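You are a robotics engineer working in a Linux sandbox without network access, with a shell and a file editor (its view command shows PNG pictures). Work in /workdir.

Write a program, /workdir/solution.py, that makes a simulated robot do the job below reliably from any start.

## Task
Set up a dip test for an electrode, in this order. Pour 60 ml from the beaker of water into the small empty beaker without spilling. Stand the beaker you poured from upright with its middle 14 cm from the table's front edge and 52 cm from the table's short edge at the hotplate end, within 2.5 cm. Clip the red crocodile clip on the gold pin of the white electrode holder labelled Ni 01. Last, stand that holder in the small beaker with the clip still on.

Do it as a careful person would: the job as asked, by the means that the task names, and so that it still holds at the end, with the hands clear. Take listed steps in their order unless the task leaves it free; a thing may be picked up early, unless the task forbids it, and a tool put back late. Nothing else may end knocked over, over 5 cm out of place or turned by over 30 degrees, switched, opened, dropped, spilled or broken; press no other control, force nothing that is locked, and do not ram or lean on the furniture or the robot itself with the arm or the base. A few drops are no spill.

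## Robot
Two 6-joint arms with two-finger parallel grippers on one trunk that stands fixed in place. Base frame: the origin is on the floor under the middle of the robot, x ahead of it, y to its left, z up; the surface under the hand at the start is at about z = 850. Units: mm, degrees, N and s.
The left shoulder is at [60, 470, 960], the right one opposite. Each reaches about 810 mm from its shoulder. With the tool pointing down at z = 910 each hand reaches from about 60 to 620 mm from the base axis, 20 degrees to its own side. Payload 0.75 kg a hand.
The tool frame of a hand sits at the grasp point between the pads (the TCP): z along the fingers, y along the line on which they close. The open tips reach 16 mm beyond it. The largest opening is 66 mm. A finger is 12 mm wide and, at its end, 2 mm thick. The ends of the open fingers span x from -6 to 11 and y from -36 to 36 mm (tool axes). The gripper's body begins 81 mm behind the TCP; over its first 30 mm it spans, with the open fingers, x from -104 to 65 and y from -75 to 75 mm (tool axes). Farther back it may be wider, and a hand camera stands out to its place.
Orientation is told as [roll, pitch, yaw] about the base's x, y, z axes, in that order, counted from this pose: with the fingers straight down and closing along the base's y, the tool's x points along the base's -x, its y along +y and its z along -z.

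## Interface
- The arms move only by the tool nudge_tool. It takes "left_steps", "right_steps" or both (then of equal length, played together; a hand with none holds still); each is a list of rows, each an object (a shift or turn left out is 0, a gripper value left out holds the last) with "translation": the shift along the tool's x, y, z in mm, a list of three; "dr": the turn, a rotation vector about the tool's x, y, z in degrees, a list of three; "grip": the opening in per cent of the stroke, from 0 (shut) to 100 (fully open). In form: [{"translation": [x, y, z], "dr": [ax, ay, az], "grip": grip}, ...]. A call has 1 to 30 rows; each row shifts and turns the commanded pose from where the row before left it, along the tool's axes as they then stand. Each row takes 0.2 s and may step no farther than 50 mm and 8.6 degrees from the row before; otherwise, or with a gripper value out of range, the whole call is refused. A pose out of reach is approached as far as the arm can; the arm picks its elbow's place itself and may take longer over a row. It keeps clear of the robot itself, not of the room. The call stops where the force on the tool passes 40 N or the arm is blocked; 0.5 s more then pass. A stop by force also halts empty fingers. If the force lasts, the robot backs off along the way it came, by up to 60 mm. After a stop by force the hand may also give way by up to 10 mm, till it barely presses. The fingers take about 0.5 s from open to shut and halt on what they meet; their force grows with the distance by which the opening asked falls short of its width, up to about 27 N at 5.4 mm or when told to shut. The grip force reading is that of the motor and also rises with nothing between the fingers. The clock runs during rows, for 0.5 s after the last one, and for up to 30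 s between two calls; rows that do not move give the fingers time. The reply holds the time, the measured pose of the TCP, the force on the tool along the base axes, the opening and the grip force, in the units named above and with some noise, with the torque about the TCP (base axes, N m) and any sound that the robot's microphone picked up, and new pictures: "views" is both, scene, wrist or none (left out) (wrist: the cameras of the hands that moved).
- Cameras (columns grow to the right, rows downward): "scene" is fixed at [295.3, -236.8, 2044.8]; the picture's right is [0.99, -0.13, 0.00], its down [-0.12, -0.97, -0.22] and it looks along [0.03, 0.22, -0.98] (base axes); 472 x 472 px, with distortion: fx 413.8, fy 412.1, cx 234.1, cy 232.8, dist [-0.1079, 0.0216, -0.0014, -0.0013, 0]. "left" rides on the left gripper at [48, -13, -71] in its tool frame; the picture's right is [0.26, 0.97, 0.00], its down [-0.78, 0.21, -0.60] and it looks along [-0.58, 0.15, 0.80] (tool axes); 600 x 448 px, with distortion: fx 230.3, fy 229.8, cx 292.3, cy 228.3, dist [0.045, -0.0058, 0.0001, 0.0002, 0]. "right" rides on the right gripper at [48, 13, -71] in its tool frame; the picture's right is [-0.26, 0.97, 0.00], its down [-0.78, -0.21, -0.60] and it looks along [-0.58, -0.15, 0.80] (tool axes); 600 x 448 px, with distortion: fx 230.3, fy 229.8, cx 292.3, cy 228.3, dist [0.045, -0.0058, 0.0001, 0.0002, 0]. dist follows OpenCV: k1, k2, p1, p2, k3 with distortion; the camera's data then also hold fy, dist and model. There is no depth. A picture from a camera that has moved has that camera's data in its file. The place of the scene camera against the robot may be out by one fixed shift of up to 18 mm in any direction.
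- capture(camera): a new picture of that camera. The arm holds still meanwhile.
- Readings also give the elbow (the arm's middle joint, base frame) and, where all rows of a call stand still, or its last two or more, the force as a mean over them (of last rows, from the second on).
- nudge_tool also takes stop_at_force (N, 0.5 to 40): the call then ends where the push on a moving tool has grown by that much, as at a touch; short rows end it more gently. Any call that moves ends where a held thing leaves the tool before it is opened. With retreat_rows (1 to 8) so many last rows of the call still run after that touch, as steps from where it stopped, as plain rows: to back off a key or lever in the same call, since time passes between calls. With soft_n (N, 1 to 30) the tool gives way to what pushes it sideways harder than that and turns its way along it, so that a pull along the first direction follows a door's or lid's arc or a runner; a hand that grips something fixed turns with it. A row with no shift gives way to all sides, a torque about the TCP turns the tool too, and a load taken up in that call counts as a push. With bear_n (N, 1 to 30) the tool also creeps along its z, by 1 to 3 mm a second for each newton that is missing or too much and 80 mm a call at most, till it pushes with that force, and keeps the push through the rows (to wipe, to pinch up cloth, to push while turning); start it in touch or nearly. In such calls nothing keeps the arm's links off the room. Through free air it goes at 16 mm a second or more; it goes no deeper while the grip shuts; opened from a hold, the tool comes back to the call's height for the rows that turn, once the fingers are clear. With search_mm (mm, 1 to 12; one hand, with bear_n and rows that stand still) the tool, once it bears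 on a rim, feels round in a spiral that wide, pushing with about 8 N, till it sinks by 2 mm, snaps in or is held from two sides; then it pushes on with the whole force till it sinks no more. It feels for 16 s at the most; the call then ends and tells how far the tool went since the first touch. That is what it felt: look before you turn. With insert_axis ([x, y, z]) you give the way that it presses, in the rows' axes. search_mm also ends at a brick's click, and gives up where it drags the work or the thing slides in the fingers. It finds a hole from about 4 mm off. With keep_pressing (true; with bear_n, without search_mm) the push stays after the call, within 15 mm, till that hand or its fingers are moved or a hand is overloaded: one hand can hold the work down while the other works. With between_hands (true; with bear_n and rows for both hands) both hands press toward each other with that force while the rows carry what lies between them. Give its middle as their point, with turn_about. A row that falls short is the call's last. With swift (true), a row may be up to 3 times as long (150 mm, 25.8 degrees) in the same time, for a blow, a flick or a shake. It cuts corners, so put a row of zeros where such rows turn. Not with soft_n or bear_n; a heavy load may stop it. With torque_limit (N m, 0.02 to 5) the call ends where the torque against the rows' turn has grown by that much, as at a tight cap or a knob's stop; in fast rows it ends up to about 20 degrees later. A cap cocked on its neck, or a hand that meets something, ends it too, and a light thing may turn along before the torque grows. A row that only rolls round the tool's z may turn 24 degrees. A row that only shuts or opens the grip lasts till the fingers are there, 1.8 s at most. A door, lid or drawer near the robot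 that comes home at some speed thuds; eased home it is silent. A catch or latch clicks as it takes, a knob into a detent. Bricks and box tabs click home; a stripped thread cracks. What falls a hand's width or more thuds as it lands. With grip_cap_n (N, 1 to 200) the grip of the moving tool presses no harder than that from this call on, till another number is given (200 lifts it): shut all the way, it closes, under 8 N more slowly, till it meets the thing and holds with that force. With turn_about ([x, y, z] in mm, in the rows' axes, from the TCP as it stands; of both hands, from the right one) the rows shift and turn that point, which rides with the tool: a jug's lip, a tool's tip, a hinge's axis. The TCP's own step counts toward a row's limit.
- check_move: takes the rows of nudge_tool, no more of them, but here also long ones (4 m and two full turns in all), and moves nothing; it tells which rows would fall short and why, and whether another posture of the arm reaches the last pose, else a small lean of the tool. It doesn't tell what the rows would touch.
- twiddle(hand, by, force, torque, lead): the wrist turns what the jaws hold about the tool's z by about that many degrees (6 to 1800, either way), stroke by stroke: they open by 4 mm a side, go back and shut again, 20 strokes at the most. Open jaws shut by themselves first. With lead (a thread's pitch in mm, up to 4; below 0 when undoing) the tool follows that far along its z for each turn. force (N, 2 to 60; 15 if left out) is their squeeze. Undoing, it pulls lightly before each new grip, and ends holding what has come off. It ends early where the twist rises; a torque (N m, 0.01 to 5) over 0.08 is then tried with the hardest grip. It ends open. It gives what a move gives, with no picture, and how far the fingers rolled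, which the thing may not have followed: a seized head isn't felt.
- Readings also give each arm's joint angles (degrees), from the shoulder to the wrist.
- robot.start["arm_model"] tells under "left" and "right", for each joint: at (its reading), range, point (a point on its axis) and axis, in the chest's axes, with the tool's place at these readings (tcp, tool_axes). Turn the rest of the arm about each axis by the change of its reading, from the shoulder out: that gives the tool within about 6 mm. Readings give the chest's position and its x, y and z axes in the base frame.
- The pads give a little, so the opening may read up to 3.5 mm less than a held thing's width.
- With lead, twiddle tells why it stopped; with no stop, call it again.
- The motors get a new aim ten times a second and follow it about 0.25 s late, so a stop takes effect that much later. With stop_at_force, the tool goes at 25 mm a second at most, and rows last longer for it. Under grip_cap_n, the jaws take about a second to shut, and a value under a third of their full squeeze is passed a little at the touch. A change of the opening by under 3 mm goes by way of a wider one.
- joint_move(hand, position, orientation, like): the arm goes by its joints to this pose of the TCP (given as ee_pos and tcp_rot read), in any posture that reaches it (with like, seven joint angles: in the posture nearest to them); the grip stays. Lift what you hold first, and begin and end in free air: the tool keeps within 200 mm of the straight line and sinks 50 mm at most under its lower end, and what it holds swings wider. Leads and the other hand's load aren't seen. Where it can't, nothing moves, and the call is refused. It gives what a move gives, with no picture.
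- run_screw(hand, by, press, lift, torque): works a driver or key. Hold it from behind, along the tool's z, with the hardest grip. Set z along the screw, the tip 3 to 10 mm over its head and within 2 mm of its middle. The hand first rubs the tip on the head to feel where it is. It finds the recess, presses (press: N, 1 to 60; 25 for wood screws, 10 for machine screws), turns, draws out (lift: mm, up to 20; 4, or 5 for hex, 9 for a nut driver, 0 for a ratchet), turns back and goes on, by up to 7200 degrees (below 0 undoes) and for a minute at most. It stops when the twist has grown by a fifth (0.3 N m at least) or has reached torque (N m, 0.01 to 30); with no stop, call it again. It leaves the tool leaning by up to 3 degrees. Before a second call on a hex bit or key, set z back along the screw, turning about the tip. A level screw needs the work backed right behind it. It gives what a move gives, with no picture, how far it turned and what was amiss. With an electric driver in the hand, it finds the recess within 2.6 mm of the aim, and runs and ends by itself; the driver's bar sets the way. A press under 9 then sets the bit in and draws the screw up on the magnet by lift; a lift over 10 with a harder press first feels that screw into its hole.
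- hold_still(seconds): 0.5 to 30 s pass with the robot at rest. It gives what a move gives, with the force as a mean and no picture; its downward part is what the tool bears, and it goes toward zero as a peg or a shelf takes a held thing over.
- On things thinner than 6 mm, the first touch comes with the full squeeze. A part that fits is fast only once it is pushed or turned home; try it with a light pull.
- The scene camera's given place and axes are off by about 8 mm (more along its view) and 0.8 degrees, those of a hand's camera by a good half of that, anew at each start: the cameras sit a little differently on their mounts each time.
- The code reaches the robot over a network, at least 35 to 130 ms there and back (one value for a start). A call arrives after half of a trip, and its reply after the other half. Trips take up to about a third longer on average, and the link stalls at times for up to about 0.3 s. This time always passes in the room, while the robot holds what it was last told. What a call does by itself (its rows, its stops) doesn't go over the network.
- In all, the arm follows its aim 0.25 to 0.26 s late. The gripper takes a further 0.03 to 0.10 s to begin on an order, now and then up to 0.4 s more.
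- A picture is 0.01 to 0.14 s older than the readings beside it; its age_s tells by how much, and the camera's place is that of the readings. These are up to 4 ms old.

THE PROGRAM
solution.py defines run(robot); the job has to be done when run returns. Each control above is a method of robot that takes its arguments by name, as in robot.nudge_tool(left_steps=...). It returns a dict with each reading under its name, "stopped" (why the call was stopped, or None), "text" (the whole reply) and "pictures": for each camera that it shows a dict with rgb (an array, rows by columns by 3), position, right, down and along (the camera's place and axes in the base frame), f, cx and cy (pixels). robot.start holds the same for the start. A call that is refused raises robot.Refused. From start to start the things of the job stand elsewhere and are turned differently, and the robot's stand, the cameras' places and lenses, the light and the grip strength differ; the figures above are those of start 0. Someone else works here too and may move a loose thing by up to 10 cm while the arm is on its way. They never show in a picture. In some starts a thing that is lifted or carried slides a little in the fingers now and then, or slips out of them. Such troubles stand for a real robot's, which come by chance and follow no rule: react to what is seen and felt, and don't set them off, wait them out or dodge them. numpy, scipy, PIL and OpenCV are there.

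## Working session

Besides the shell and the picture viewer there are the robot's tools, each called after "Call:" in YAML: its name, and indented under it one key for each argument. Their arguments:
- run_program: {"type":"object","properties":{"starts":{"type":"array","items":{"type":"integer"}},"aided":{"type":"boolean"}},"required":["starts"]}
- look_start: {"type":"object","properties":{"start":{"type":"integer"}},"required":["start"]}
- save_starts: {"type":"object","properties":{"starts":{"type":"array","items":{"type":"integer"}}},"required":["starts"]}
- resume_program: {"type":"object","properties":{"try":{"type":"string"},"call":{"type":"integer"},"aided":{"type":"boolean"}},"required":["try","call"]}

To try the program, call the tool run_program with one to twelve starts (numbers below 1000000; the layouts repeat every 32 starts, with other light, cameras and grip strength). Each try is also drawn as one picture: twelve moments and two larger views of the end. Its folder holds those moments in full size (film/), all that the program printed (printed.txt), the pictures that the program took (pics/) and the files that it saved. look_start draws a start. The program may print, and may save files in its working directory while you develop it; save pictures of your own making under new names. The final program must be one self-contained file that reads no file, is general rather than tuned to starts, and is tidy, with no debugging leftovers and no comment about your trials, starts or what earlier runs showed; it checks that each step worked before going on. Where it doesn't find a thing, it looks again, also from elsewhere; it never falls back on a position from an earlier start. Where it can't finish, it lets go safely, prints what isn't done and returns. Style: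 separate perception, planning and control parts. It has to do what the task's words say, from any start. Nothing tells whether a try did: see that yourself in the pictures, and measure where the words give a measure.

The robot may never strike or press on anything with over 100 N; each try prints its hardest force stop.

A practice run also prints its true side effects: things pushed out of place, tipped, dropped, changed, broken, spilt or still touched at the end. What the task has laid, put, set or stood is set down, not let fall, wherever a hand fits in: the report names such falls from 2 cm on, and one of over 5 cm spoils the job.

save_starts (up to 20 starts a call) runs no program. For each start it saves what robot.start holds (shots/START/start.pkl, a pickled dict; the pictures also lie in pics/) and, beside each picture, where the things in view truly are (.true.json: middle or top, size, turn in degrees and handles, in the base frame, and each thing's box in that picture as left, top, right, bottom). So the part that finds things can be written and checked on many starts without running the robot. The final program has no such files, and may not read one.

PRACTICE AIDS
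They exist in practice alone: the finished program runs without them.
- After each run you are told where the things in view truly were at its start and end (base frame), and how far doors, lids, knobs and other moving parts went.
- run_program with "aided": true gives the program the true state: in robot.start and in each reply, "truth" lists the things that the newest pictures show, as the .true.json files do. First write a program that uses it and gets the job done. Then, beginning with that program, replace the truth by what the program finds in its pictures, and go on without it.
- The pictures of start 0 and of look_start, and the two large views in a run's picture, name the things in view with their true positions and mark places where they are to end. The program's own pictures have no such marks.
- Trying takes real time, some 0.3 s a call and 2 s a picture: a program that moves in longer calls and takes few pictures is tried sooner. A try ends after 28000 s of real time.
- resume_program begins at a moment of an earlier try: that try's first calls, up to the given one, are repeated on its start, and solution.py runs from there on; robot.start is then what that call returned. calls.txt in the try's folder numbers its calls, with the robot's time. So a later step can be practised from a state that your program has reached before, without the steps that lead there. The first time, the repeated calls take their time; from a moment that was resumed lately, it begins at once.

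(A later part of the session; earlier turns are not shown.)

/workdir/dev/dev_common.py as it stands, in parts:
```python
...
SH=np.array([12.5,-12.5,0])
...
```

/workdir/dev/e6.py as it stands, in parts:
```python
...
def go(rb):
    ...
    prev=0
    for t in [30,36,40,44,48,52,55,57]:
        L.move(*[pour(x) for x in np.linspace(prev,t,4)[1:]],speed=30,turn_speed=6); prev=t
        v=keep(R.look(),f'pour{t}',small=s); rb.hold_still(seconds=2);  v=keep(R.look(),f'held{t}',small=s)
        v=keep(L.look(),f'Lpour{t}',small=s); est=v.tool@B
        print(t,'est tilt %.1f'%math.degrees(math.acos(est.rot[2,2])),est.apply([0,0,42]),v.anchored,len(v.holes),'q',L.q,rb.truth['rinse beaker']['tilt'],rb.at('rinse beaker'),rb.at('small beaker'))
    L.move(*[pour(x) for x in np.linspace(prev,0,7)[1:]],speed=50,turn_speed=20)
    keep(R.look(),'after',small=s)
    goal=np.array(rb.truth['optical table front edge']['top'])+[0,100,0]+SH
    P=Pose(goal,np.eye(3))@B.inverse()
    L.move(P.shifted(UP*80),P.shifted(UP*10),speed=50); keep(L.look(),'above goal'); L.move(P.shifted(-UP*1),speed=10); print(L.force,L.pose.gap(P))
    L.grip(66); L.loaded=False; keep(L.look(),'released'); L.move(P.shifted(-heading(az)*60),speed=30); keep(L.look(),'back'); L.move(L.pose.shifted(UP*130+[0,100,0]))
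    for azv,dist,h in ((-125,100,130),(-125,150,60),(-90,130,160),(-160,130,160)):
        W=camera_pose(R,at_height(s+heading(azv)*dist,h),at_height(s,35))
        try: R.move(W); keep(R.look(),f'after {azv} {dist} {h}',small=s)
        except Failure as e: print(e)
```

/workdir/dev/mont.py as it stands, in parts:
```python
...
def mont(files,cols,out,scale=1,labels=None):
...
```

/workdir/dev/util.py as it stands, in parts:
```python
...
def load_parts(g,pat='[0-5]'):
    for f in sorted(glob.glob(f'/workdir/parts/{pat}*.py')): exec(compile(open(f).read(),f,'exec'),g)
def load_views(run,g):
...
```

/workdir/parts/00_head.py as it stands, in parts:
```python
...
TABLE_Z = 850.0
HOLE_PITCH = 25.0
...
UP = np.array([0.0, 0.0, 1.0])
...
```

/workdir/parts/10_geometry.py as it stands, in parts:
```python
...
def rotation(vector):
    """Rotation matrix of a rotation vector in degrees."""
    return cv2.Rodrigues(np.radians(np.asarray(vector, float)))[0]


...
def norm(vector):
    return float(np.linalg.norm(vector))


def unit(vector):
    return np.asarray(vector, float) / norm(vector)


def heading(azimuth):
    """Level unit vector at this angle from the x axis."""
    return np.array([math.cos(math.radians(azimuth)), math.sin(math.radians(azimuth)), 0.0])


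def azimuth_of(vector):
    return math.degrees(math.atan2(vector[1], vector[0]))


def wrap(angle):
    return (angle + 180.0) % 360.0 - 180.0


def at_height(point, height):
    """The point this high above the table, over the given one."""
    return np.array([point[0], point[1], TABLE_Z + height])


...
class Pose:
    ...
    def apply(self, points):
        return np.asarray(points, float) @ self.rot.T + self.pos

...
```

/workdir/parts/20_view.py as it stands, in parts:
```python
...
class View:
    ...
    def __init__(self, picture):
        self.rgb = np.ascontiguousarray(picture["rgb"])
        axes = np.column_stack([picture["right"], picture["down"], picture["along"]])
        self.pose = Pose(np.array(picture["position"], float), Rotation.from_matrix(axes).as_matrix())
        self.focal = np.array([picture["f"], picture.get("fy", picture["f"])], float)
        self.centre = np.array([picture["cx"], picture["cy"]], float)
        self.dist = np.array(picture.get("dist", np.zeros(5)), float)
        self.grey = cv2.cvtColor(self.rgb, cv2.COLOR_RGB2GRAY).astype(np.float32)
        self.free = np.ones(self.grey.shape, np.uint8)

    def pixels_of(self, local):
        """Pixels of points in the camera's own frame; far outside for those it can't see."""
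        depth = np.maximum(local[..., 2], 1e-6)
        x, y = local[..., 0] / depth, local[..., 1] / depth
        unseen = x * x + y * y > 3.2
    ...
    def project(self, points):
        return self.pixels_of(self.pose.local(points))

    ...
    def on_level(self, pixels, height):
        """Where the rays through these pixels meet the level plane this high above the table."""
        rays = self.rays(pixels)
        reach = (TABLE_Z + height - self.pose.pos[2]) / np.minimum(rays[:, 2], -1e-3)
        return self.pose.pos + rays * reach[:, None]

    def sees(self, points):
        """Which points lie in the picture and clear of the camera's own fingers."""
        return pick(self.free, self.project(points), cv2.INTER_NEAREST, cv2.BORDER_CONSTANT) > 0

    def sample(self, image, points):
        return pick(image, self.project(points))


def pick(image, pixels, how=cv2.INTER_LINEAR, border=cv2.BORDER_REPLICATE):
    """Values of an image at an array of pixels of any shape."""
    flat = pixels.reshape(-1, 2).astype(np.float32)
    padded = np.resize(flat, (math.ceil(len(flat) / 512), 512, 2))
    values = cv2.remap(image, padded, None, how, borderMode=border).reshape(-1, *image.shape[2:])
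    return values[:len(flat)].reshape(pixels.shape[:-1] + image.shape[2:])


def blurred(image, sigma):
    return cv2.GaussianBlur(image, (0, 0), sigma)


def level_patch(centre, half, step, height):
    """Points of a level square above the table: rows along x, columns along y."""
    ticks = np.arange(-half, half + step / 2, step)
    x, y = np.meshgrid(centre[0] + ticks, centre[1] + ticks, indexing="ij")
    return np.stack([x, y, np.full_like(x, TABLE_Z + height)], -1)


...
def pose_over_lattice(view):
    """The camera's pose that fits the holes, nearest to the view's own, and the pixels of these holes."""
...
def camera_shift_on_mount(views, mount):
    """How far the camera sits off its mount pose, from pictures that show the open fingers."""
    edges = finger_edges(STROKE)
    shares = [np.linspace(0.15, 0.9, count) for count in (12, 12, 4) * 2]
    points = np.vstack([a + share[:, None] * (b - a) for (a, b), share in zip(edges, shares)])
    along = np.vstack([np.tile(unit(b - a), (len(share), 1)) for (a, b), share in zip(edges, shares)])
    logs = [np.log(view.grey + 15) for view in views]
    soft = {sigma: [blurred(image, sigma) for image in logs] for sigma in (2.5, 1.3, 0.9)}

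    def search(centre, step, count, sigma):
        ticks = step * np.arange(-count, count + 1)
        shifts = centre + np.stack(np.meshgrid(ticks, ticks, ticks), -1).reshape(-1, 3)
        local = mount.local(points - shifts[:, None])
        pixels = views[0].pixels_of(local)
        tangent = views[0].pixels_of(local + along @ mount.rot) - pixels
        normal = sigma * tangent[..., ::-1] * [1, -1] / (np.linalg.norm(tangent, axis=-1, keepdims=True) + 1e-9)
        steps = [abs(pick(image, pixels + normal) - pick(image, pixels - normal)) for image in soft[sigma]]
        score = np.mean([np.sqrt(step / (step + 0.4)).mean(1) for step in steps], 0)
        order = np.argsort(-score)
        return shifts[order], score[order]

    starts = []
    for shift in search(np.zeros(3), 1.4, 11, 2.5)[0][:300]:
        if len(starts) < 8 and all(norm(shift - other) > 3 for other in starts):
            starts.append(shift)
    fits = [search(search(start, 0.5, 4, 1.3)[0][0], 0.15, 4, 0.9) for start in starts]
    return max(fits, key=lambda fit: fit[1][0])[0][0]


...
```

View /workdir/view/a.png

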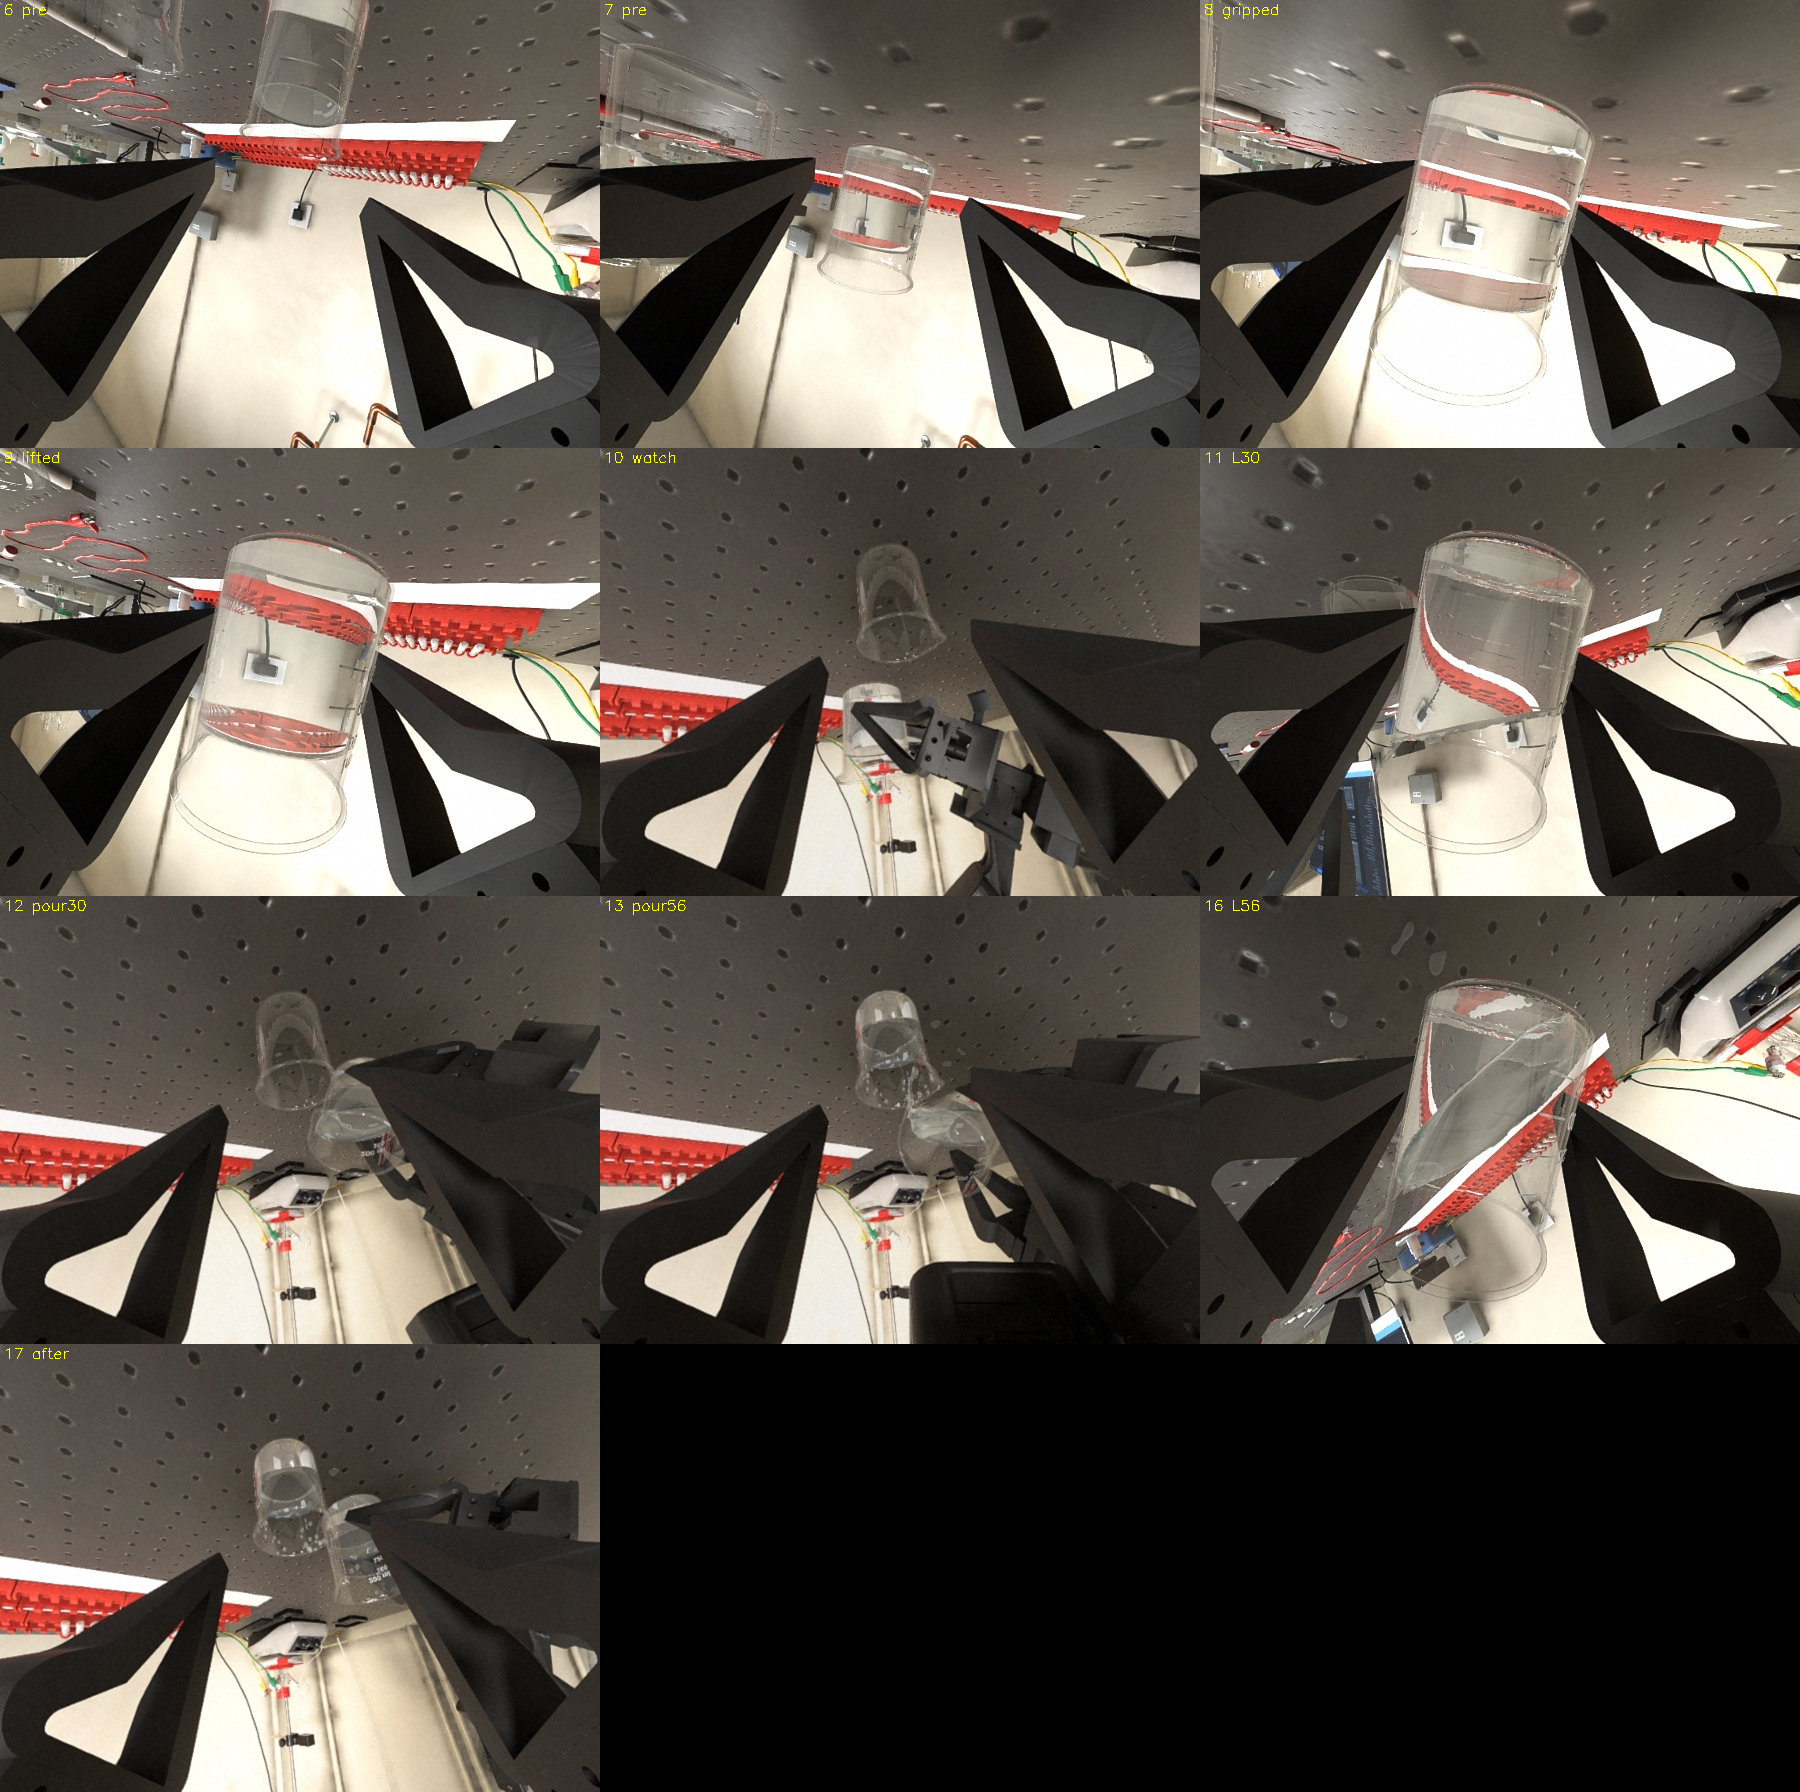

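```bash
cd /workdir && python - <<'E'
import re
s=open('parts/20_view.py').read()
s=s.replace('''        self.free = np.ones(self.grey.shape, np.uint8)

    def pixels_of''','''        self.free = np.ones(self.grey.shape, np.uint8)
        red, green, blue = np.moveaxis(self.rgb.astype(np.float32), 2, 0)
        self.channels = {"light": np.log(self.grey + 15), "red": (red - (green + blue) / 2) / (red + 40)}
        self.fields = {}

    def pixels_of''')
s=s.replace('''        return pick(image, self.project(points))

''','''        return pick(image, self.project(points))

    def edges(self, channel, sigma):
        if (channel, sigma) not in self.fields:
            self.fields[channel, sigma] = edge_field(self.channels[channel], sigma)
        return self.fields[channel, sigma]

''')
s=s.replace('''def level_patch(''','''def edge_field(image, sigma):
    """Products xx, xy and yy of the image's slopes, spread over about sigma pixels."""
    down, across = np.gradient(blurred(image, 0.55 + 0.25 * sigma))
    return blurred(np.dstack([across * across, across * down, down * down]), sigma)


def level_patch(''')
s=s.replace("logs = [np.log(view.grey + 15) for view in views]\n    soft = {sigma: [blurred(image, sigma) for image in logs] for sigma in (2.5, 1.3, 0.9)}","soft = {sigma: [blurred(view.channels[\"light\"], sigma) for view in views] for sigma in (2.5, 1.3, 0.9)}")
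open('parts/20_view.py','w').write(s.rstrip()+'\n')
E
cat > parts/25_fit.py <<'E'


# ---- fitting outlines

@dataclass
class Line:
    """Points along a thing's edge, the way it runs there, and how it shows in a picture."""

    points: np.ndarray
    along: np.ndarray
    channel: str
    contrast: float


def closed_line(points, channel, contrast):
    along = np.roll(points, -1, 0) - np.roll(points, 1, 0)
    return Line(points, along / np.linalg.norm(along, axis=1, keepdims=True), channel, contrast)


def straight_line(start, end, count, channel, contrast):
    shares = (np.arange(count)[:, None] + 0.5) / count
    return Line(start + shares * (end - start), np.tile(unit(end - start), (count, 1)), channel, contrast)


def line_match(view, line, places, turns, sigma):
    """For each pose and each point of the line, how clearly the picture has an edge along it, and if it is seen."""
    turns = view.pose.rot.T @ turns
    local = line.points @ turns.transpose(0, 2, 1) + view.pose.local(places)[:, None]
    along = line.along @ turns.transpose(0, 2, 1)
    x, y = np.moveaxis(along[..., :2] * local[..., 2:] - local[..., :2] * along[..., 2:], -1, 0)
    pixels = view.pixels_of(local)
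    xx, xy, yy = np.moveaxis(pick(view.edges(line.channel, sigma), pixels), -1, 0)
    lengthwise = np.maximum(xx * x * x + 2 * xy * x * y + yy * y * y, 0) / (x * x + y * y + 1e-9)
    lengthwise, crosswise = np.sqrt(lengthwise), np.sqrt(np.maximum(xx + yy - lengthwise, 0))
    seen = pick(view.free, pixels, cv2.INTER_NEAREST, cv2.BORDER_CONSTANT)
    return seen * (crosswise - lengthwise) / (crosswise + lengthwise + line.contrast), seen


def outline_scores(views, shape, pose, places, turns, blur=0.0):
    """How well a shape fits the pictures at each of some poses near the given one, and how much of it is seen."""
    matches, seen = [], []
    for view in views:
        pixels_per_mm = view.focal[0] / norm(view.pose.pos - pose.pos)
        sigma = max(0.5, 2.0 ** round(math.log2(0.6 * blur * pixels_per_mm + 0.01)))
        for line in shape.lines(pose.local(view.pose.pos)):
            match, visible = line_match(view, line, places, turns, sigma)
            matches.append(match)
            seen.append(visible)
    return np.hstack(matches).mean(1), np.hstack(seen).mean(1)


def fit_outline(views, shape, pose, freedoms, reach, frame=None):
    """The pose near the given one at which a shape fits the pictures best, and how well its seen part does.

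    Each freedom is a shift and a turn in the frame, of about 1 mm at the outline; reach is how many are tried."""
    count = {1: 12, 2: 8, 3: 5, 4: 3}[len(freedoms)]
    step = reach / count
    while True:
        about = frame or pose
        motions = step * (np.indices([2 * count + 1] * len(freedoms)).reshape(len(freedoms), -1).T - count) @ freedoms
        turns = Rotation.from_rotvec(motions[:, 3:] @ about.rot.T, degrees=True).as_matrix()
        places = about.apply(motions[:, :3]) + turns @ (pose.pos - about.pos)
        scores, seen = outline_scores(views, shape, pose, places, turns @ pose.rot, step)
        best = np.argmax(scores)
        pose = Pose(places[best], turns[best] @ pose.rot)
        if step < 0.15:
            return pose, float(scores[best] / max(seen[best], 0.4))
        count = min(count, 3)
        step /= 2


SLIDING = np.eye(6)[:2]
E
cat > parts/30_things.py <<'E'


# ---- the beakers

@dataclass(frozen=True)
class BeakerKind:
    """A beaker's shape in its own frame: z up from the middle of its foot, x toward its spout."""

    name: str
    radius: float
    rim: float
    height: float

    SPOUT = 6.4
    FAINT = 0.05

    @property
    def lip(self):
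        return np.array([self.rim + self.SPOUT - 1.5, 0.0, self.height - 1])

    def ring(self, radius, height, count=36, spout=0.0):
        angles = np.linspace(-180, 180, count, endpoint=False)
        radii = radius + spout * np.exp(-(abs(angles) / 16) ** 1.7)
        return np.column_stack([radii * np.cos(np.radians(angles)), radii * np.sin(np.radians(angles)), np.full(count, height)])

    def lines(self, eye):
        lines = [closed_line(self.ring(self.rim, self.height - 1, 90, self.SPOUT), "light", self.FAINT),
                 closed_line(self.ring(self.radius - 1, 1.0), "light", self.FAINT)]
        if norm(eye[:2]) > 2 * self.radius:
            aside = math.degrees(math.acos(self.radius / norm(eye[:2])))
            for angle in (azimuth_of(eye) + aside, azimuth_of(eye) - aside):
                foot = self.radius * heading(angle)
                lines.append(straight_line(foot + 5 * UP, foot + (self.height - 10) * UP, 16, "light", self.FAINT))
        return lines

    def surface(self):
        walls = [self.ring(self.radius + 0.5, height) for height in np.linspace(0, self.height - 8, 12)]
        return np.vstack([*walls, self.ring(self.rim, self.height, 72, self.SPOUT)])


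WATER_BEAKER = BeakerKind("beaker of water", 30.0, 33.5, 84.0)
SMALL_BEAKER = BeakerKind("small beaker", 25.0, 28.0, 71.0)


@dataclass
class Beaker:
    kind: BeakerKind
    foot: np.ndarray
    spout: float = 0.0
    score: float = 0.0

    @property
    def pose(self):
        return Pose(self.foot, rotation(self.spout * UP))


def ring_votes(view, patch, radius, step):
    """How much the picture, laid on a level patch, shows a ring of this radius around each of its points."""
    pixels = view.project(patch)
    xx, xy, yy = np.moveaxis(edge_field(pick(view.channels["light"], pixels), 0.8), -1, 0)
    weight = pick(view.free, pixels, cv2.INTER_NEAREST, cv2.BORDER_CONSTANT) / (xx + yy + 0.02 ** 2)
    y, x = step * (np.indices([2 * round(radius / step) + 7] * 2) - round(radius / step) - 3)
    ring = np.exp(-0.5 * ((np.hypot(x, y) - radius) / (0.7 * step)) ** 2)
    ring /= ring.sum() * (x * x + y * y + 1e-6)
    return (cv2.filter2D((xx - yy) * weight, -1, ring * (x * x - y * y), borderType=cv2.BORDER_CONSTANT)
            + cv2.filter2D(2 * xy * weight, -1, ring * 2 * x * y, borderType=cv2.BORDER_CONSTANT))


def peaks(votes, count, apart):
    """Indices of the highest local maxima."""
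    rows, cols = np.nonzero(votes == cv2.dilate(votes, np.ones((apart, apart))))
    order = np.argsort(-votes[rows, cols])[:count]
    return rows[order], cols[order]


def fit_beaker(views, kind, foot, reach, spout=None):
    """The standing beaker within reach of a place that fits the pictures best."""
    pose, _ = fit_outline(views, kind, Beaker(kind, foot, spout or 0.0).pose, SLIDING, reach)
    if spout is None:
        turns = np.array([rotation(angle * UP) for angle in range(0, 360, 3)])
        scores, _ = outline_scores(views, kind, pose, np.tile(pose.pos, (len(turns), 1)), turns, 0.5)
        pose = Pose(pose.pos, turns[np.argmax(scores)])
    pose, score = fit_outline(views, kind, pose, np.vstack([SLIDING, [0, 0, 0, 0, 0, 3]]), 1.2)
    return Beaker(kind, pose.pos, azimuth_of(pose.rot[:, 0]), score)


def beaker_candidates(views, kind, centre, half, step=1.5):
    """Places in a square of the table where the pictures may show this beaker, the likeliest first."""
    feet = level_patch(centre, half, step, 0)
    votes = sum(ring_votes(view, feet + height * UP, radius, step) * weight for view in views
                for radius, height, weight in ((kind.rim - 1, kind.height - 1, 1.0), (kind.radius - 1, 1.0, 0.6)))
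    found = [fit_beaker(views, kind, foot, 3.0) for foot in feet[peaks(votes, 5, 15)]]
    return sorted(found, key=lambda beaker: -beaker.score)
E
cat > dev/t8.py <<'E'
import sys; sys.path.insert(0,'dev')
from util import *; from mont import mont
load_parts(globals(),'[0-3]'); SH=np.array([12.5,-11.8,0])
for run in sorted(glob.glob('runs/01[67]*')):
    V=load_views(run[5:],globals())
    for j,(i,n,k) in enumerate(((6,'rinse beaker',WATER_BEAKER),(7,'small beaker',SMALL_BEAKER))):
        t=V[i].d['truth'][n]; c=at_height(np.array(t['centre'])+SH,0); t0=time.time()
        C=beaker_candidates(V[:6],k,[450,80],330); t1=time.time()
        b=fit_beaker([V[i]],k,C[0].foot,5); b2=fit_beaker([V[i]],k,C[0].foot+[20,5,0],5)
        print(run[5:],n[0],'%.1fs'%(t1-t0),(C[0].foot-c)[:2],'%4.0f'%wrap(C[0].spout-t['yaw']),np.array([x.score for x in C]),'top',(b.foot-c)[:2],'%4.0f %.2f  off %.2f'%(wrap(b.spout-t['yaw']),b.score,b2.score))
E
python dev/t8.py
```

```text
016_start2 r 1.5s [ 1.18 -0.19] -138 [0.3  0.14 0.13 0.11 0.11] top [ 0.03 -0.24]    0 0.43  off 0.12
016_start2 s 1.6s [ 0.87 -0.69]  -78 [0.22 0.15 0.1  0.1  0.08] top [0.04 0.22]    2 0.45  off 0.11
016_start6 r 1.4s [ 0.54 -0.41]  132 [0.32 0.14 0.12 0.11 0.11] top [-1.42 -1.38]  -13 0.36  off 0.14
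016_start6 s 1.5s [-0.58  0.41]   -5 [0.19 0.14 0.1  0.09 0.09] top [ 0.44 -0.14]   25 0.30  off 0.02
017_start1 r 1.4s [-0.28 -0.7 ]   90 [0.31 0.1  0.09 0.08 0.07] top [-0.12  0.17]   -6 0.34  off 0.15
017_start1 s 1.4s [ 1.16 -0.26] -125 [0.26 0.14 0.12 0.12 0.11] top [-0.28 -0.15]   -1 0.46  off 0.12
017_start10 r 1.4s [-0.28 -0.36]  -92 [0.27 0.08 0.08 0.05 0.03] top [-0.18 -0.24]    0 0.40  off 0.14
017_start10 s 1.5s [0.33 0.35]   84 [0.27 0.16 0.12 0.12 0.11] top [0.25 0.58]   -2 0.48  off 0.14
017_start14 r 1.4s [ 0.25 -0.54]  -79 [0.33 0.12 0.1  0.08 0.04] top [ 0.02 -0.5 ]   -1 0.44  off 0.15
017_start14 s 1.4s [ 0.   -0.26] -169 [0.29 0.17 0.12 0.08 0.08] top [ 0.11 -0.27]    0 0.45  off 0.11
017_start20 r 1.4s [0.53 0.11]  153 [0.35 0.11 0.1  0.09 0.05] top [-0.21 -0.17]   -1 0.41  off 0.14
017_start20 s 1.4s [ 0.41 -0.25]   -7 [0.21 0.16 0.13 0.12 0.1 ] top [0.7  0.36]   47 0.33  off 0.06
017_start23 r 1.4s [-0.53 -0.2 ] -173 [0.29 0.15 0.13 0.1  0.04] top [-1.17 -1.86]   81 0.36  off 0.11
017_start23 s 1.4s [ 0.3  -0.11] -154 [0.21 0.16 0.05 0.05 0.03] top [0.18 0.19]    3 0.38  off 0.06
017_start26 r 1.4s [-0.06 -0.26]  144 [0.32 0.11 0.1  0.1  0.07] top [ 0.08 -0.09]    1 0.40  off 0.18
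017_start26 s 1.3s [0.02 0.01]   47 [0.26 0.17 0.05 0.04 0.04] top [ 0.2 -0.2]   -2 0.46  off 0.12
017_start28 r 1.3s [0.59 0.39]  141 [0.35 0.07 0.06 0.06 0.05] top [ 0.17 -0.18]   -2 0.44  off 0.15
017_start28 s 1.4s [ 1.04 -0.19]   39 [0.27 0.17 0.06 0.03 0.02] top [-0.18 -0.26]    1 0.47  off 0.12
017_start3 r 1.3s [ 0.13 -0.47]  -26 [0.33 0.12 0.1  0.09 0.08] top [ 0.15 -0.37]    1 0.47  off 0.16
017_start3 s 1.3s [ 0.35 -0.18]  -76 [0.23 0.17 0.08 0.06 0.05] top [ 0.15 -0.16]   -1 0.47  off 0.13
017_start31 r 1.3s [-0.29 -0.24]  -32 [0.3  0.11 0.1  0.1  0.06] top [-0.33  0.  ]    0 0.44  off 0.13
017_start31 s 1.3s [ 0.26 -0.36]   51 [0.23 0.19 0.11 0.08 0.03] top [0.64 1.27]   -7 0.47  off 0.16
017_start4 r 1.3s [-0.33 -0.38]  135 [0.3  0.12 0.12 0.11 0.08] top [-0.26 -0.16]   -0 0.38  off 0.16
017_start4 s 1.3s [ 0.62 -0.65]  102 [0.24 0.14 0.08 0.06 0.03] top [ 0.05 -0.32]    2 0.47  off 0.12
017_start5 r 1.3s [-0.19 -0.47]    1 [0.35 0.12 0.12 0.1  0.03] top [-0.51 -0.56]    2 0.41  off 0.15
017_start5 s 1.3s [ 0.67 -1.77]    5 [0.25 0.17 0.06 0.04 0.04] top [0.14 0.46]    2 0.37  off 0.12
017_start8 r 1.3s [0.22 0.02]  177 [0.3  0.13 0.11 0.09 0.06] top [-0.29 -0.05]    0 0.41  off 0.15
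017_start8 s 1.3s [ 1.47 -0.8 ]   -5 [0.24 0.14 0.14 0.09 0.08] top [0.51 1.01]   -4 0.37  off 0.08
```

```bash
cd /workdir && python - <<'E'
s=open('parts/30_things.py').read()
a=s.index('def fit_beaker('); b=s.index('def beaker_candidates')
s=s[:a]+'''def rim_scores(view, kind, places, spouts):
    """How clearly the rim shows as a bright line, for beakers at these places with these spouts."""
    rings = [kind.ring(kind.rim - 1.2 + out, kind.height - 1, 120, kind.SPOUT) for out in (0, -2.2, 2.2)]
    turns = Rotation.from_euler("z", np.reshape(spouts, (-1, 1)), degrees=True).as_matrix()
    rim, inner, outer = [ring @ turns.transpose(0, 2, 1) + np.reshape(places, (-1, 1, 3)) for ring in rings]
    light = blurred(view.channels["light"], 0.7)
    ridge = view.sample(light, rim) - 0.35 * view.sample(light, inner) - 0.65 * view.sample(light, outer)
    return (view.sees(rim) * ridge / (abs(ridge) + 0.08)).mean(1)


def fit_beaker(views, kind, foot, reach, spout=0.0):
    """The standing beaker within reach of a place that fits the pictures best."""
    pose, score = fit_outline(views, kind, Beaker(kind, foot, spout).pose, SLIDING, reach)
    return Beaker(kind, pose.pos, spout, score)


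def with_spout(views, beaker):
    """The beaker with its place and spout fitted to its rim, from pictures taken above it."""
    def best(feet, spouts):
        places, angles = np.repeat(feet, len(spouts), 0), np.tile(spouts, len(feet))
        scores = sum(rim_scores(view, beaker.kind, places, angles) for view in views)
        return places[np.argmax(scores)], angles[np.argmax(scores)], scores.reshape(len(feet), -1)

    foot, _, _ = best(level_patch(beaker.foot, 2.4, 0.4, 0).reshape(-1, 3), np.arange(0, 360, 45))
    foot, spout, scores = best(level_patch(foot, 0.4, 0.4, 0).reshape(-1, 3), np.arange(0, 360, 2))
    scores = scores.max(0)
    lead = (scores.max() - scores[abs(wrap(np.arange(0, 360, 2) - spout)) > 20].max()) / len(views)
    return replace(beaker, foot=foot, spout=float(wrap(spout))), lead


'''+s[b:]
open('parts/30_things.py','w').write(s)
E
cat > dev/t8.py <<'E'
import sys; sys.path.insert(0,'dev')
from util import *; from mont import mont
load_parts(globals(),'[0-3]'); SH=np.array([12.5,-11.8,0])
for run in sorted(glob.glob('runs/01[67]*')):
    V=load_views(run[5:],globals())
    for j,(i,n,k) in enumerate(((6,'rinse beaker',WATER_BEAKER),(7,'small beaker',SMALL_BEAKER))):
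        t=V[i].d['truth'][n]; c=at_height(np.array(t['centre'])+SH,0); t0=time.time()
        b=fit_beaker([V[i]],k,c+[2,1,0],5); t1=time.time()
        b2,l2=with_spout([V[i]],b); b3,l3=with_spout(V[:8],b)
        print(run[5:],n[0],'%.1fs'%(time.time()-t1),(b.foot-c)[:2],'%.2f'%b.score,(b2.foot-c)[:2],'%4.0f %.3f'%(wrap(b2.spout-t['yaw']),l2),(b3.foot-c)[:2],'%4.0f %.3f'%(wrap(b3.spout-t['yaw']),l3*8))
E
python dev/t8.py
```

```text
016_start2 r 0.8s [-0.42 -0.17] 0.35 [-0.02  0.23]   -1 0.111 [-0.02 -0.17]    1 0.306
016_start2 s 0.8s [0.12 0.22] 0.39 [0.12 0.22]   -1 0.136 [0.52 0.22]   -1 0.328
016_start6 r 0.6s [-1.67 -1.27] 0.32 [0.33 0.33]    0 0.078 [ 0.33 -0.07]    0 0.329
016_start6 s 0.6s [ 0.44 -0.09] 0.25 [ 0.44 -0.09]   -2 0.052 [ 0.04 -0.09]   -2 0.160
017_start1 r 0.6s [-0.5  -0.09] 0.30 [-0.1   0.31]    0 0.077 [-0.1  -0.09]   -2 0.433
017_start1 s 0.6s [-0.27 -0.33] 0.36 [-0.27  0.07]   -1 0.129 [0.13 0.07]    1 0.503
017_start10 r 0.6s [-0.5  -0.48] 0.33 [-0.1  -0.08]    0 0.120 [-0.1  -0.08]    2 0.500
017_start10 s 0.6s [0.12 0.53] 0.41 [0.12 0.53]    0 0.138 [0.12 0.53]    0 0.412
017_start14 r 0.6s [-0.27 -0.48] 0.35 [ 0.13 -0.08]   -1 0.141 [ 0.13 -0.48]   -1 0.402
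017_start14 s 0.6s [-0.11 -0.33] 0.38 [0.29 0.07]    1 0.119 [0.29 0.07]   -1 0.487
017_start20 r 0.6s [-1.36 -0.72] 0.36 [0.24 0.08]    0 0.113 [0.24 0.08]   -2 0.179
017_start20 s 0.6s [0.36 0.22] 0.26 [0.36 0.62]  100 0.054 [0.36 0.62]    0 0.156
017_start23 r 0.6s [-2.84 -2.12] 0.31 [-0.04  0.27]    1 0.058 [-0.04 -0.12]    1 0.608
017_start23 s 0.6s [-0.19  0.3 ] 0.31 [0.61 0.7 ]    1 0.087 [0.21 0.3 ]   -1 0.274
017_start26 r 0.6s [-0.73 -0.64] 0.36 [0.07 0.16]    2 0.130 [ 0.07 -0.24]    2 0.640
017_start26 s 0.6s [-0.27 -0.09] 0.38 [ 0.13 -0.09]    1 0.112 [0.13 0.31]    1 0.452
017_start28 r 0.6s [-0.42 -0.17] 0.34 [-0.02  0.23]    1 0.116 [ 0.38 -0.17]   -3 0.317
017_start28 s 0.6s [-0.34 -0.17] 0.38 [-0.34  0.23]    0 0.134 [-0.34  0.23]    0 0.252
017_start3 r 0.6s [-0.19 -0.33] 0.38 [ 0.21 -0.33]    1 0.157 [-0.19 -0.33]   -1 0.361
017_start3 s 0.6s [ 0.05 -0.09] 0.39 [ 0.05 -0.09]    0 0.152 [0.05 0.31]    0 0.522
017_start31 r 0.6s [-0.34 -0.17] 0.36 [ 0.06 -0.17]   -1 0.153 [ 0.06 -0.17]   -1 0.407
017_start31 s 0.6s [0.52 1.31] 0.39 [0.12 0.11]    0 0.140 [0.12 0.51]    0 0.338
017_start4 r 0.6s [-0.73 -0.95] 0.33 [0.07 0.25]    0 0.094 [ 0.07 -0.15]   -2 0.400
017_start4 s 0.6s [-0.03 -0.33] 0.39 [-0.03  0.07]    0 0.170 [-0.03  0.07]    0 0.426
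017_start5 r 0.6s [-0.73 -0.64] 0.35 [-0.33  0.16]   -1 0.092 [-0.33 -0.24]    3 0.331
017_start5 s 0.6s [0.12 0.61] 0.32 [0.12 0.21]    1 0.105 [-0.27  0.21]    1 0.277
017_start8 r 0.6s [-0.66 -0.17] 0.35 [0.14 0.23]    0 0.100 [ 0.14 -0.17]    2 0.527
017_start8 s 0.6s [0.12 0.84] 0.30 [0.12 0.44]    0 0.040 [0.12 0.44]    0 0.302
```

```bash
cd /workdir && cat > dev/t9.py <<'E'
import sys; sys.path.insert(0,'dev')
from util import *; from mont import mont
load_parts(globals(),'[0-3]'); SH=np.array([12.5,-11.8,0])
import matplotlib; 
E
python -c "import matplotlib" ; cat > dev/t9.py <<'E'
import sys; sys.path.insert(0,'dev')
from util import *; from mont import mont
load_parts(globals(),'[0-3]'); SH=np.array([12.5,-11.8,0])
def table_edge(views, outward):
    across=np.cross(UP,outward)
    holes=np.vstack([v.on_level(v.holes,0) for v in views])
    rows,counts=np.unique(np.round(holes@outward/HOLE_PITCH),return_counts=True)
    last=rows[counts>=3].max()*HOLE_PITCH
    span=holes[holes@outward>last-2.5*HOLE_PITCH]@across
    offsets=np.arange(last+8,last+120)
    grid=offsets[:,None,None]*outward+np.arange(span.min(),span.max(),3.)[:,None]*across+TABLE_Z*UP
    total=seen=0
    for v in views:
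        L=blurred(v.channels['light'],0.7)
        step=abs(v.sample(L,grid+1.5*outward)-v.sample(L,grid-1.5*outward))
        w=v.sees(grid+3*outward)*v.sees(grid-3*outward)*(np.linalg.norm(grid-v.pose.pos,axis=-1)<2*(v.pose.pos[2]-TABLE_Z))
        total=total+(w*step/(step+0.1)).sum(1); seen=seen+w.sum(1)
    return last,counts[-3:],offsets,total/(seen+5),seen
rows=[]
for run in sorted(glob.glob('runs/01[67]*')):
    V=load_views(run[5:],globals())[:6]
    for v in V: v.holes=pose_over_lattice(v)[1]
    row=[]
    for o in ([-1,0,0],[0,1,0]):
        last,cn,off,p,seen=table_edge(V,np.array(o,float))
        im=np.zeros((70,600,3),np.uint8); cv2.polylines(im,[np.c_[np.arange(len(p))*5,69-p*70].astype(np.int32)],False,(255,255,255)); cv2.putText(im,'%s last %d peak %d %.2f seen %d'%(run[9:],last,off[p.argmax()]-last,p.max(),seen[p.argmax()]),(300,12),0,.4,(0,255,255)); row.append(im)
        print(run,last,cn,off[p.argmax()],end='  ')
    print(V[0].d['truth'].get('optical table front edge',{}).get('top'))
    rows.append(np.hstack(row))
cv2.imwrite('view/a.png',np.vstack(rows))
E
python dev/t9.py
```

```text
runs/016_start2 -250.0 [39 33  4] -226.0  runs/016_start2 650.0 [27 27 28] 687.0  [375.0, 80.0, 850.0]
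runs/016_start6 -350.0 [56 38  1] -303.0  runs/016_start6 600.0 [21 26 25] 636.0  [425.0, 30.0, 850.0]
runs/017_start1 -350.0 [103  83   1] -303.0  runs/017_start1 650.0 [9 6 6] 686.0  [425.0, 80.0, 850.0]
runs/017_start10 -350.0 [86 81  1] -303.0  runs/017_start10 650.0 [9 6 6] 686.0  [425.0, 80.0, 850.0]
runs/017_start14 -250.0 [52 35  1] -203.0  runs/017_start14 650.0 [9 9 9] 686.0  [325.0, 80.0, 850.0]
runs/017_start20 -300.0 [63 55  4] -199.0  runs/017_start20 650.0 [16 16 17] 687.0  [425.0, 80.0, 850.0]
runs/017_start23 -300.0 [70 70 52] -253.0  runs/017_start23 600.0 [16 17 18] 637.0  [375.0, 30.0, 850.0]
runs/017_start26 -300.0 [53  2  1] -253.0  runs/017_start26 700.0 [ 9 10 11] 736.0  [375.0, 130.0, 850.0]
runs/017_start28 -300.0 [61  2  1] -253.0  runs/017_start28 700.0 [10  8  9] 736.0  [375.0, 130.0, 850.0]
runs/017_start3 -250.0 [59 47  2] -203.0  runs/017_start3 650.0 [17 10 10] 687.0  [325.0, 80.0, 850.0]
runs/017_start31 -250.0 [61 49 32] -203.0  runs/017_start31 700.0 [10  9 10] 739.0  [325.0, 130.0, 850.0]
runs/017_start4 -300.0 [51  1  1] -253.0  runs/017_start4 700.0 [10  9 11] 736.0  [375.0, 130.0, 850.0]
runs/017_start5 -300.0 [70 65 52] -200.0  runs/017_start5 600.0 [17 19  1] 636.0  [375.0, 30.0, 850.0]
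runs/017_start8 -250.0 [57 43  2] -197.0  runs/017_start8 650.0 [14  9  9] 687.0  [325.0, 80.0, 850.0]Traceback (most recent call last):
  File "<string>", line 1, in <module>
    import matplotlib
ModuleNotFoundError: No module named 'matplotlib'
```

View /workdir/view/a.png

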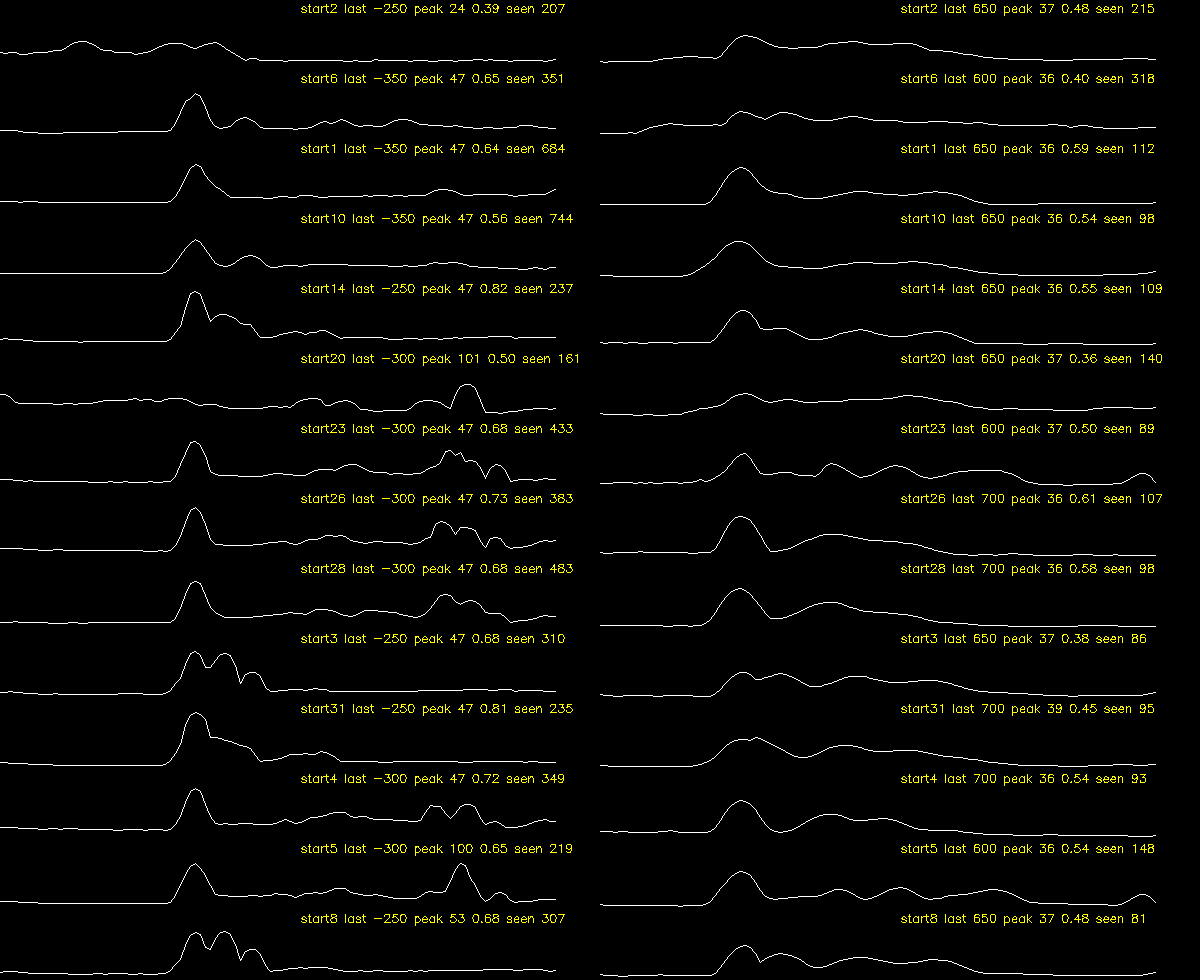

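```bash
cd /workdir && cat > dev/t10.py <<'E'
import sys; sys.path.insert(0,'dev')
from util import *; from mont import mont
load_parts(globals(),'[0-3]')
ims=[]
for run in ('016_start2','017_start20','017_start5'):
    V=load_views(run,globals())
    for i in (0,1,2,9):
        v=V[i]; im=v.rgb[:,:,::-1].copy()
        for p in pose_over_lattice(v)[1]: cv2.circle(im,tuple(p.round().astype(int)),4,(0,255,0))
        ims.append(im)
mont(ims,4,'view/a.png',.8)
E
python dev/t10.py
```

```text
(no output)
```

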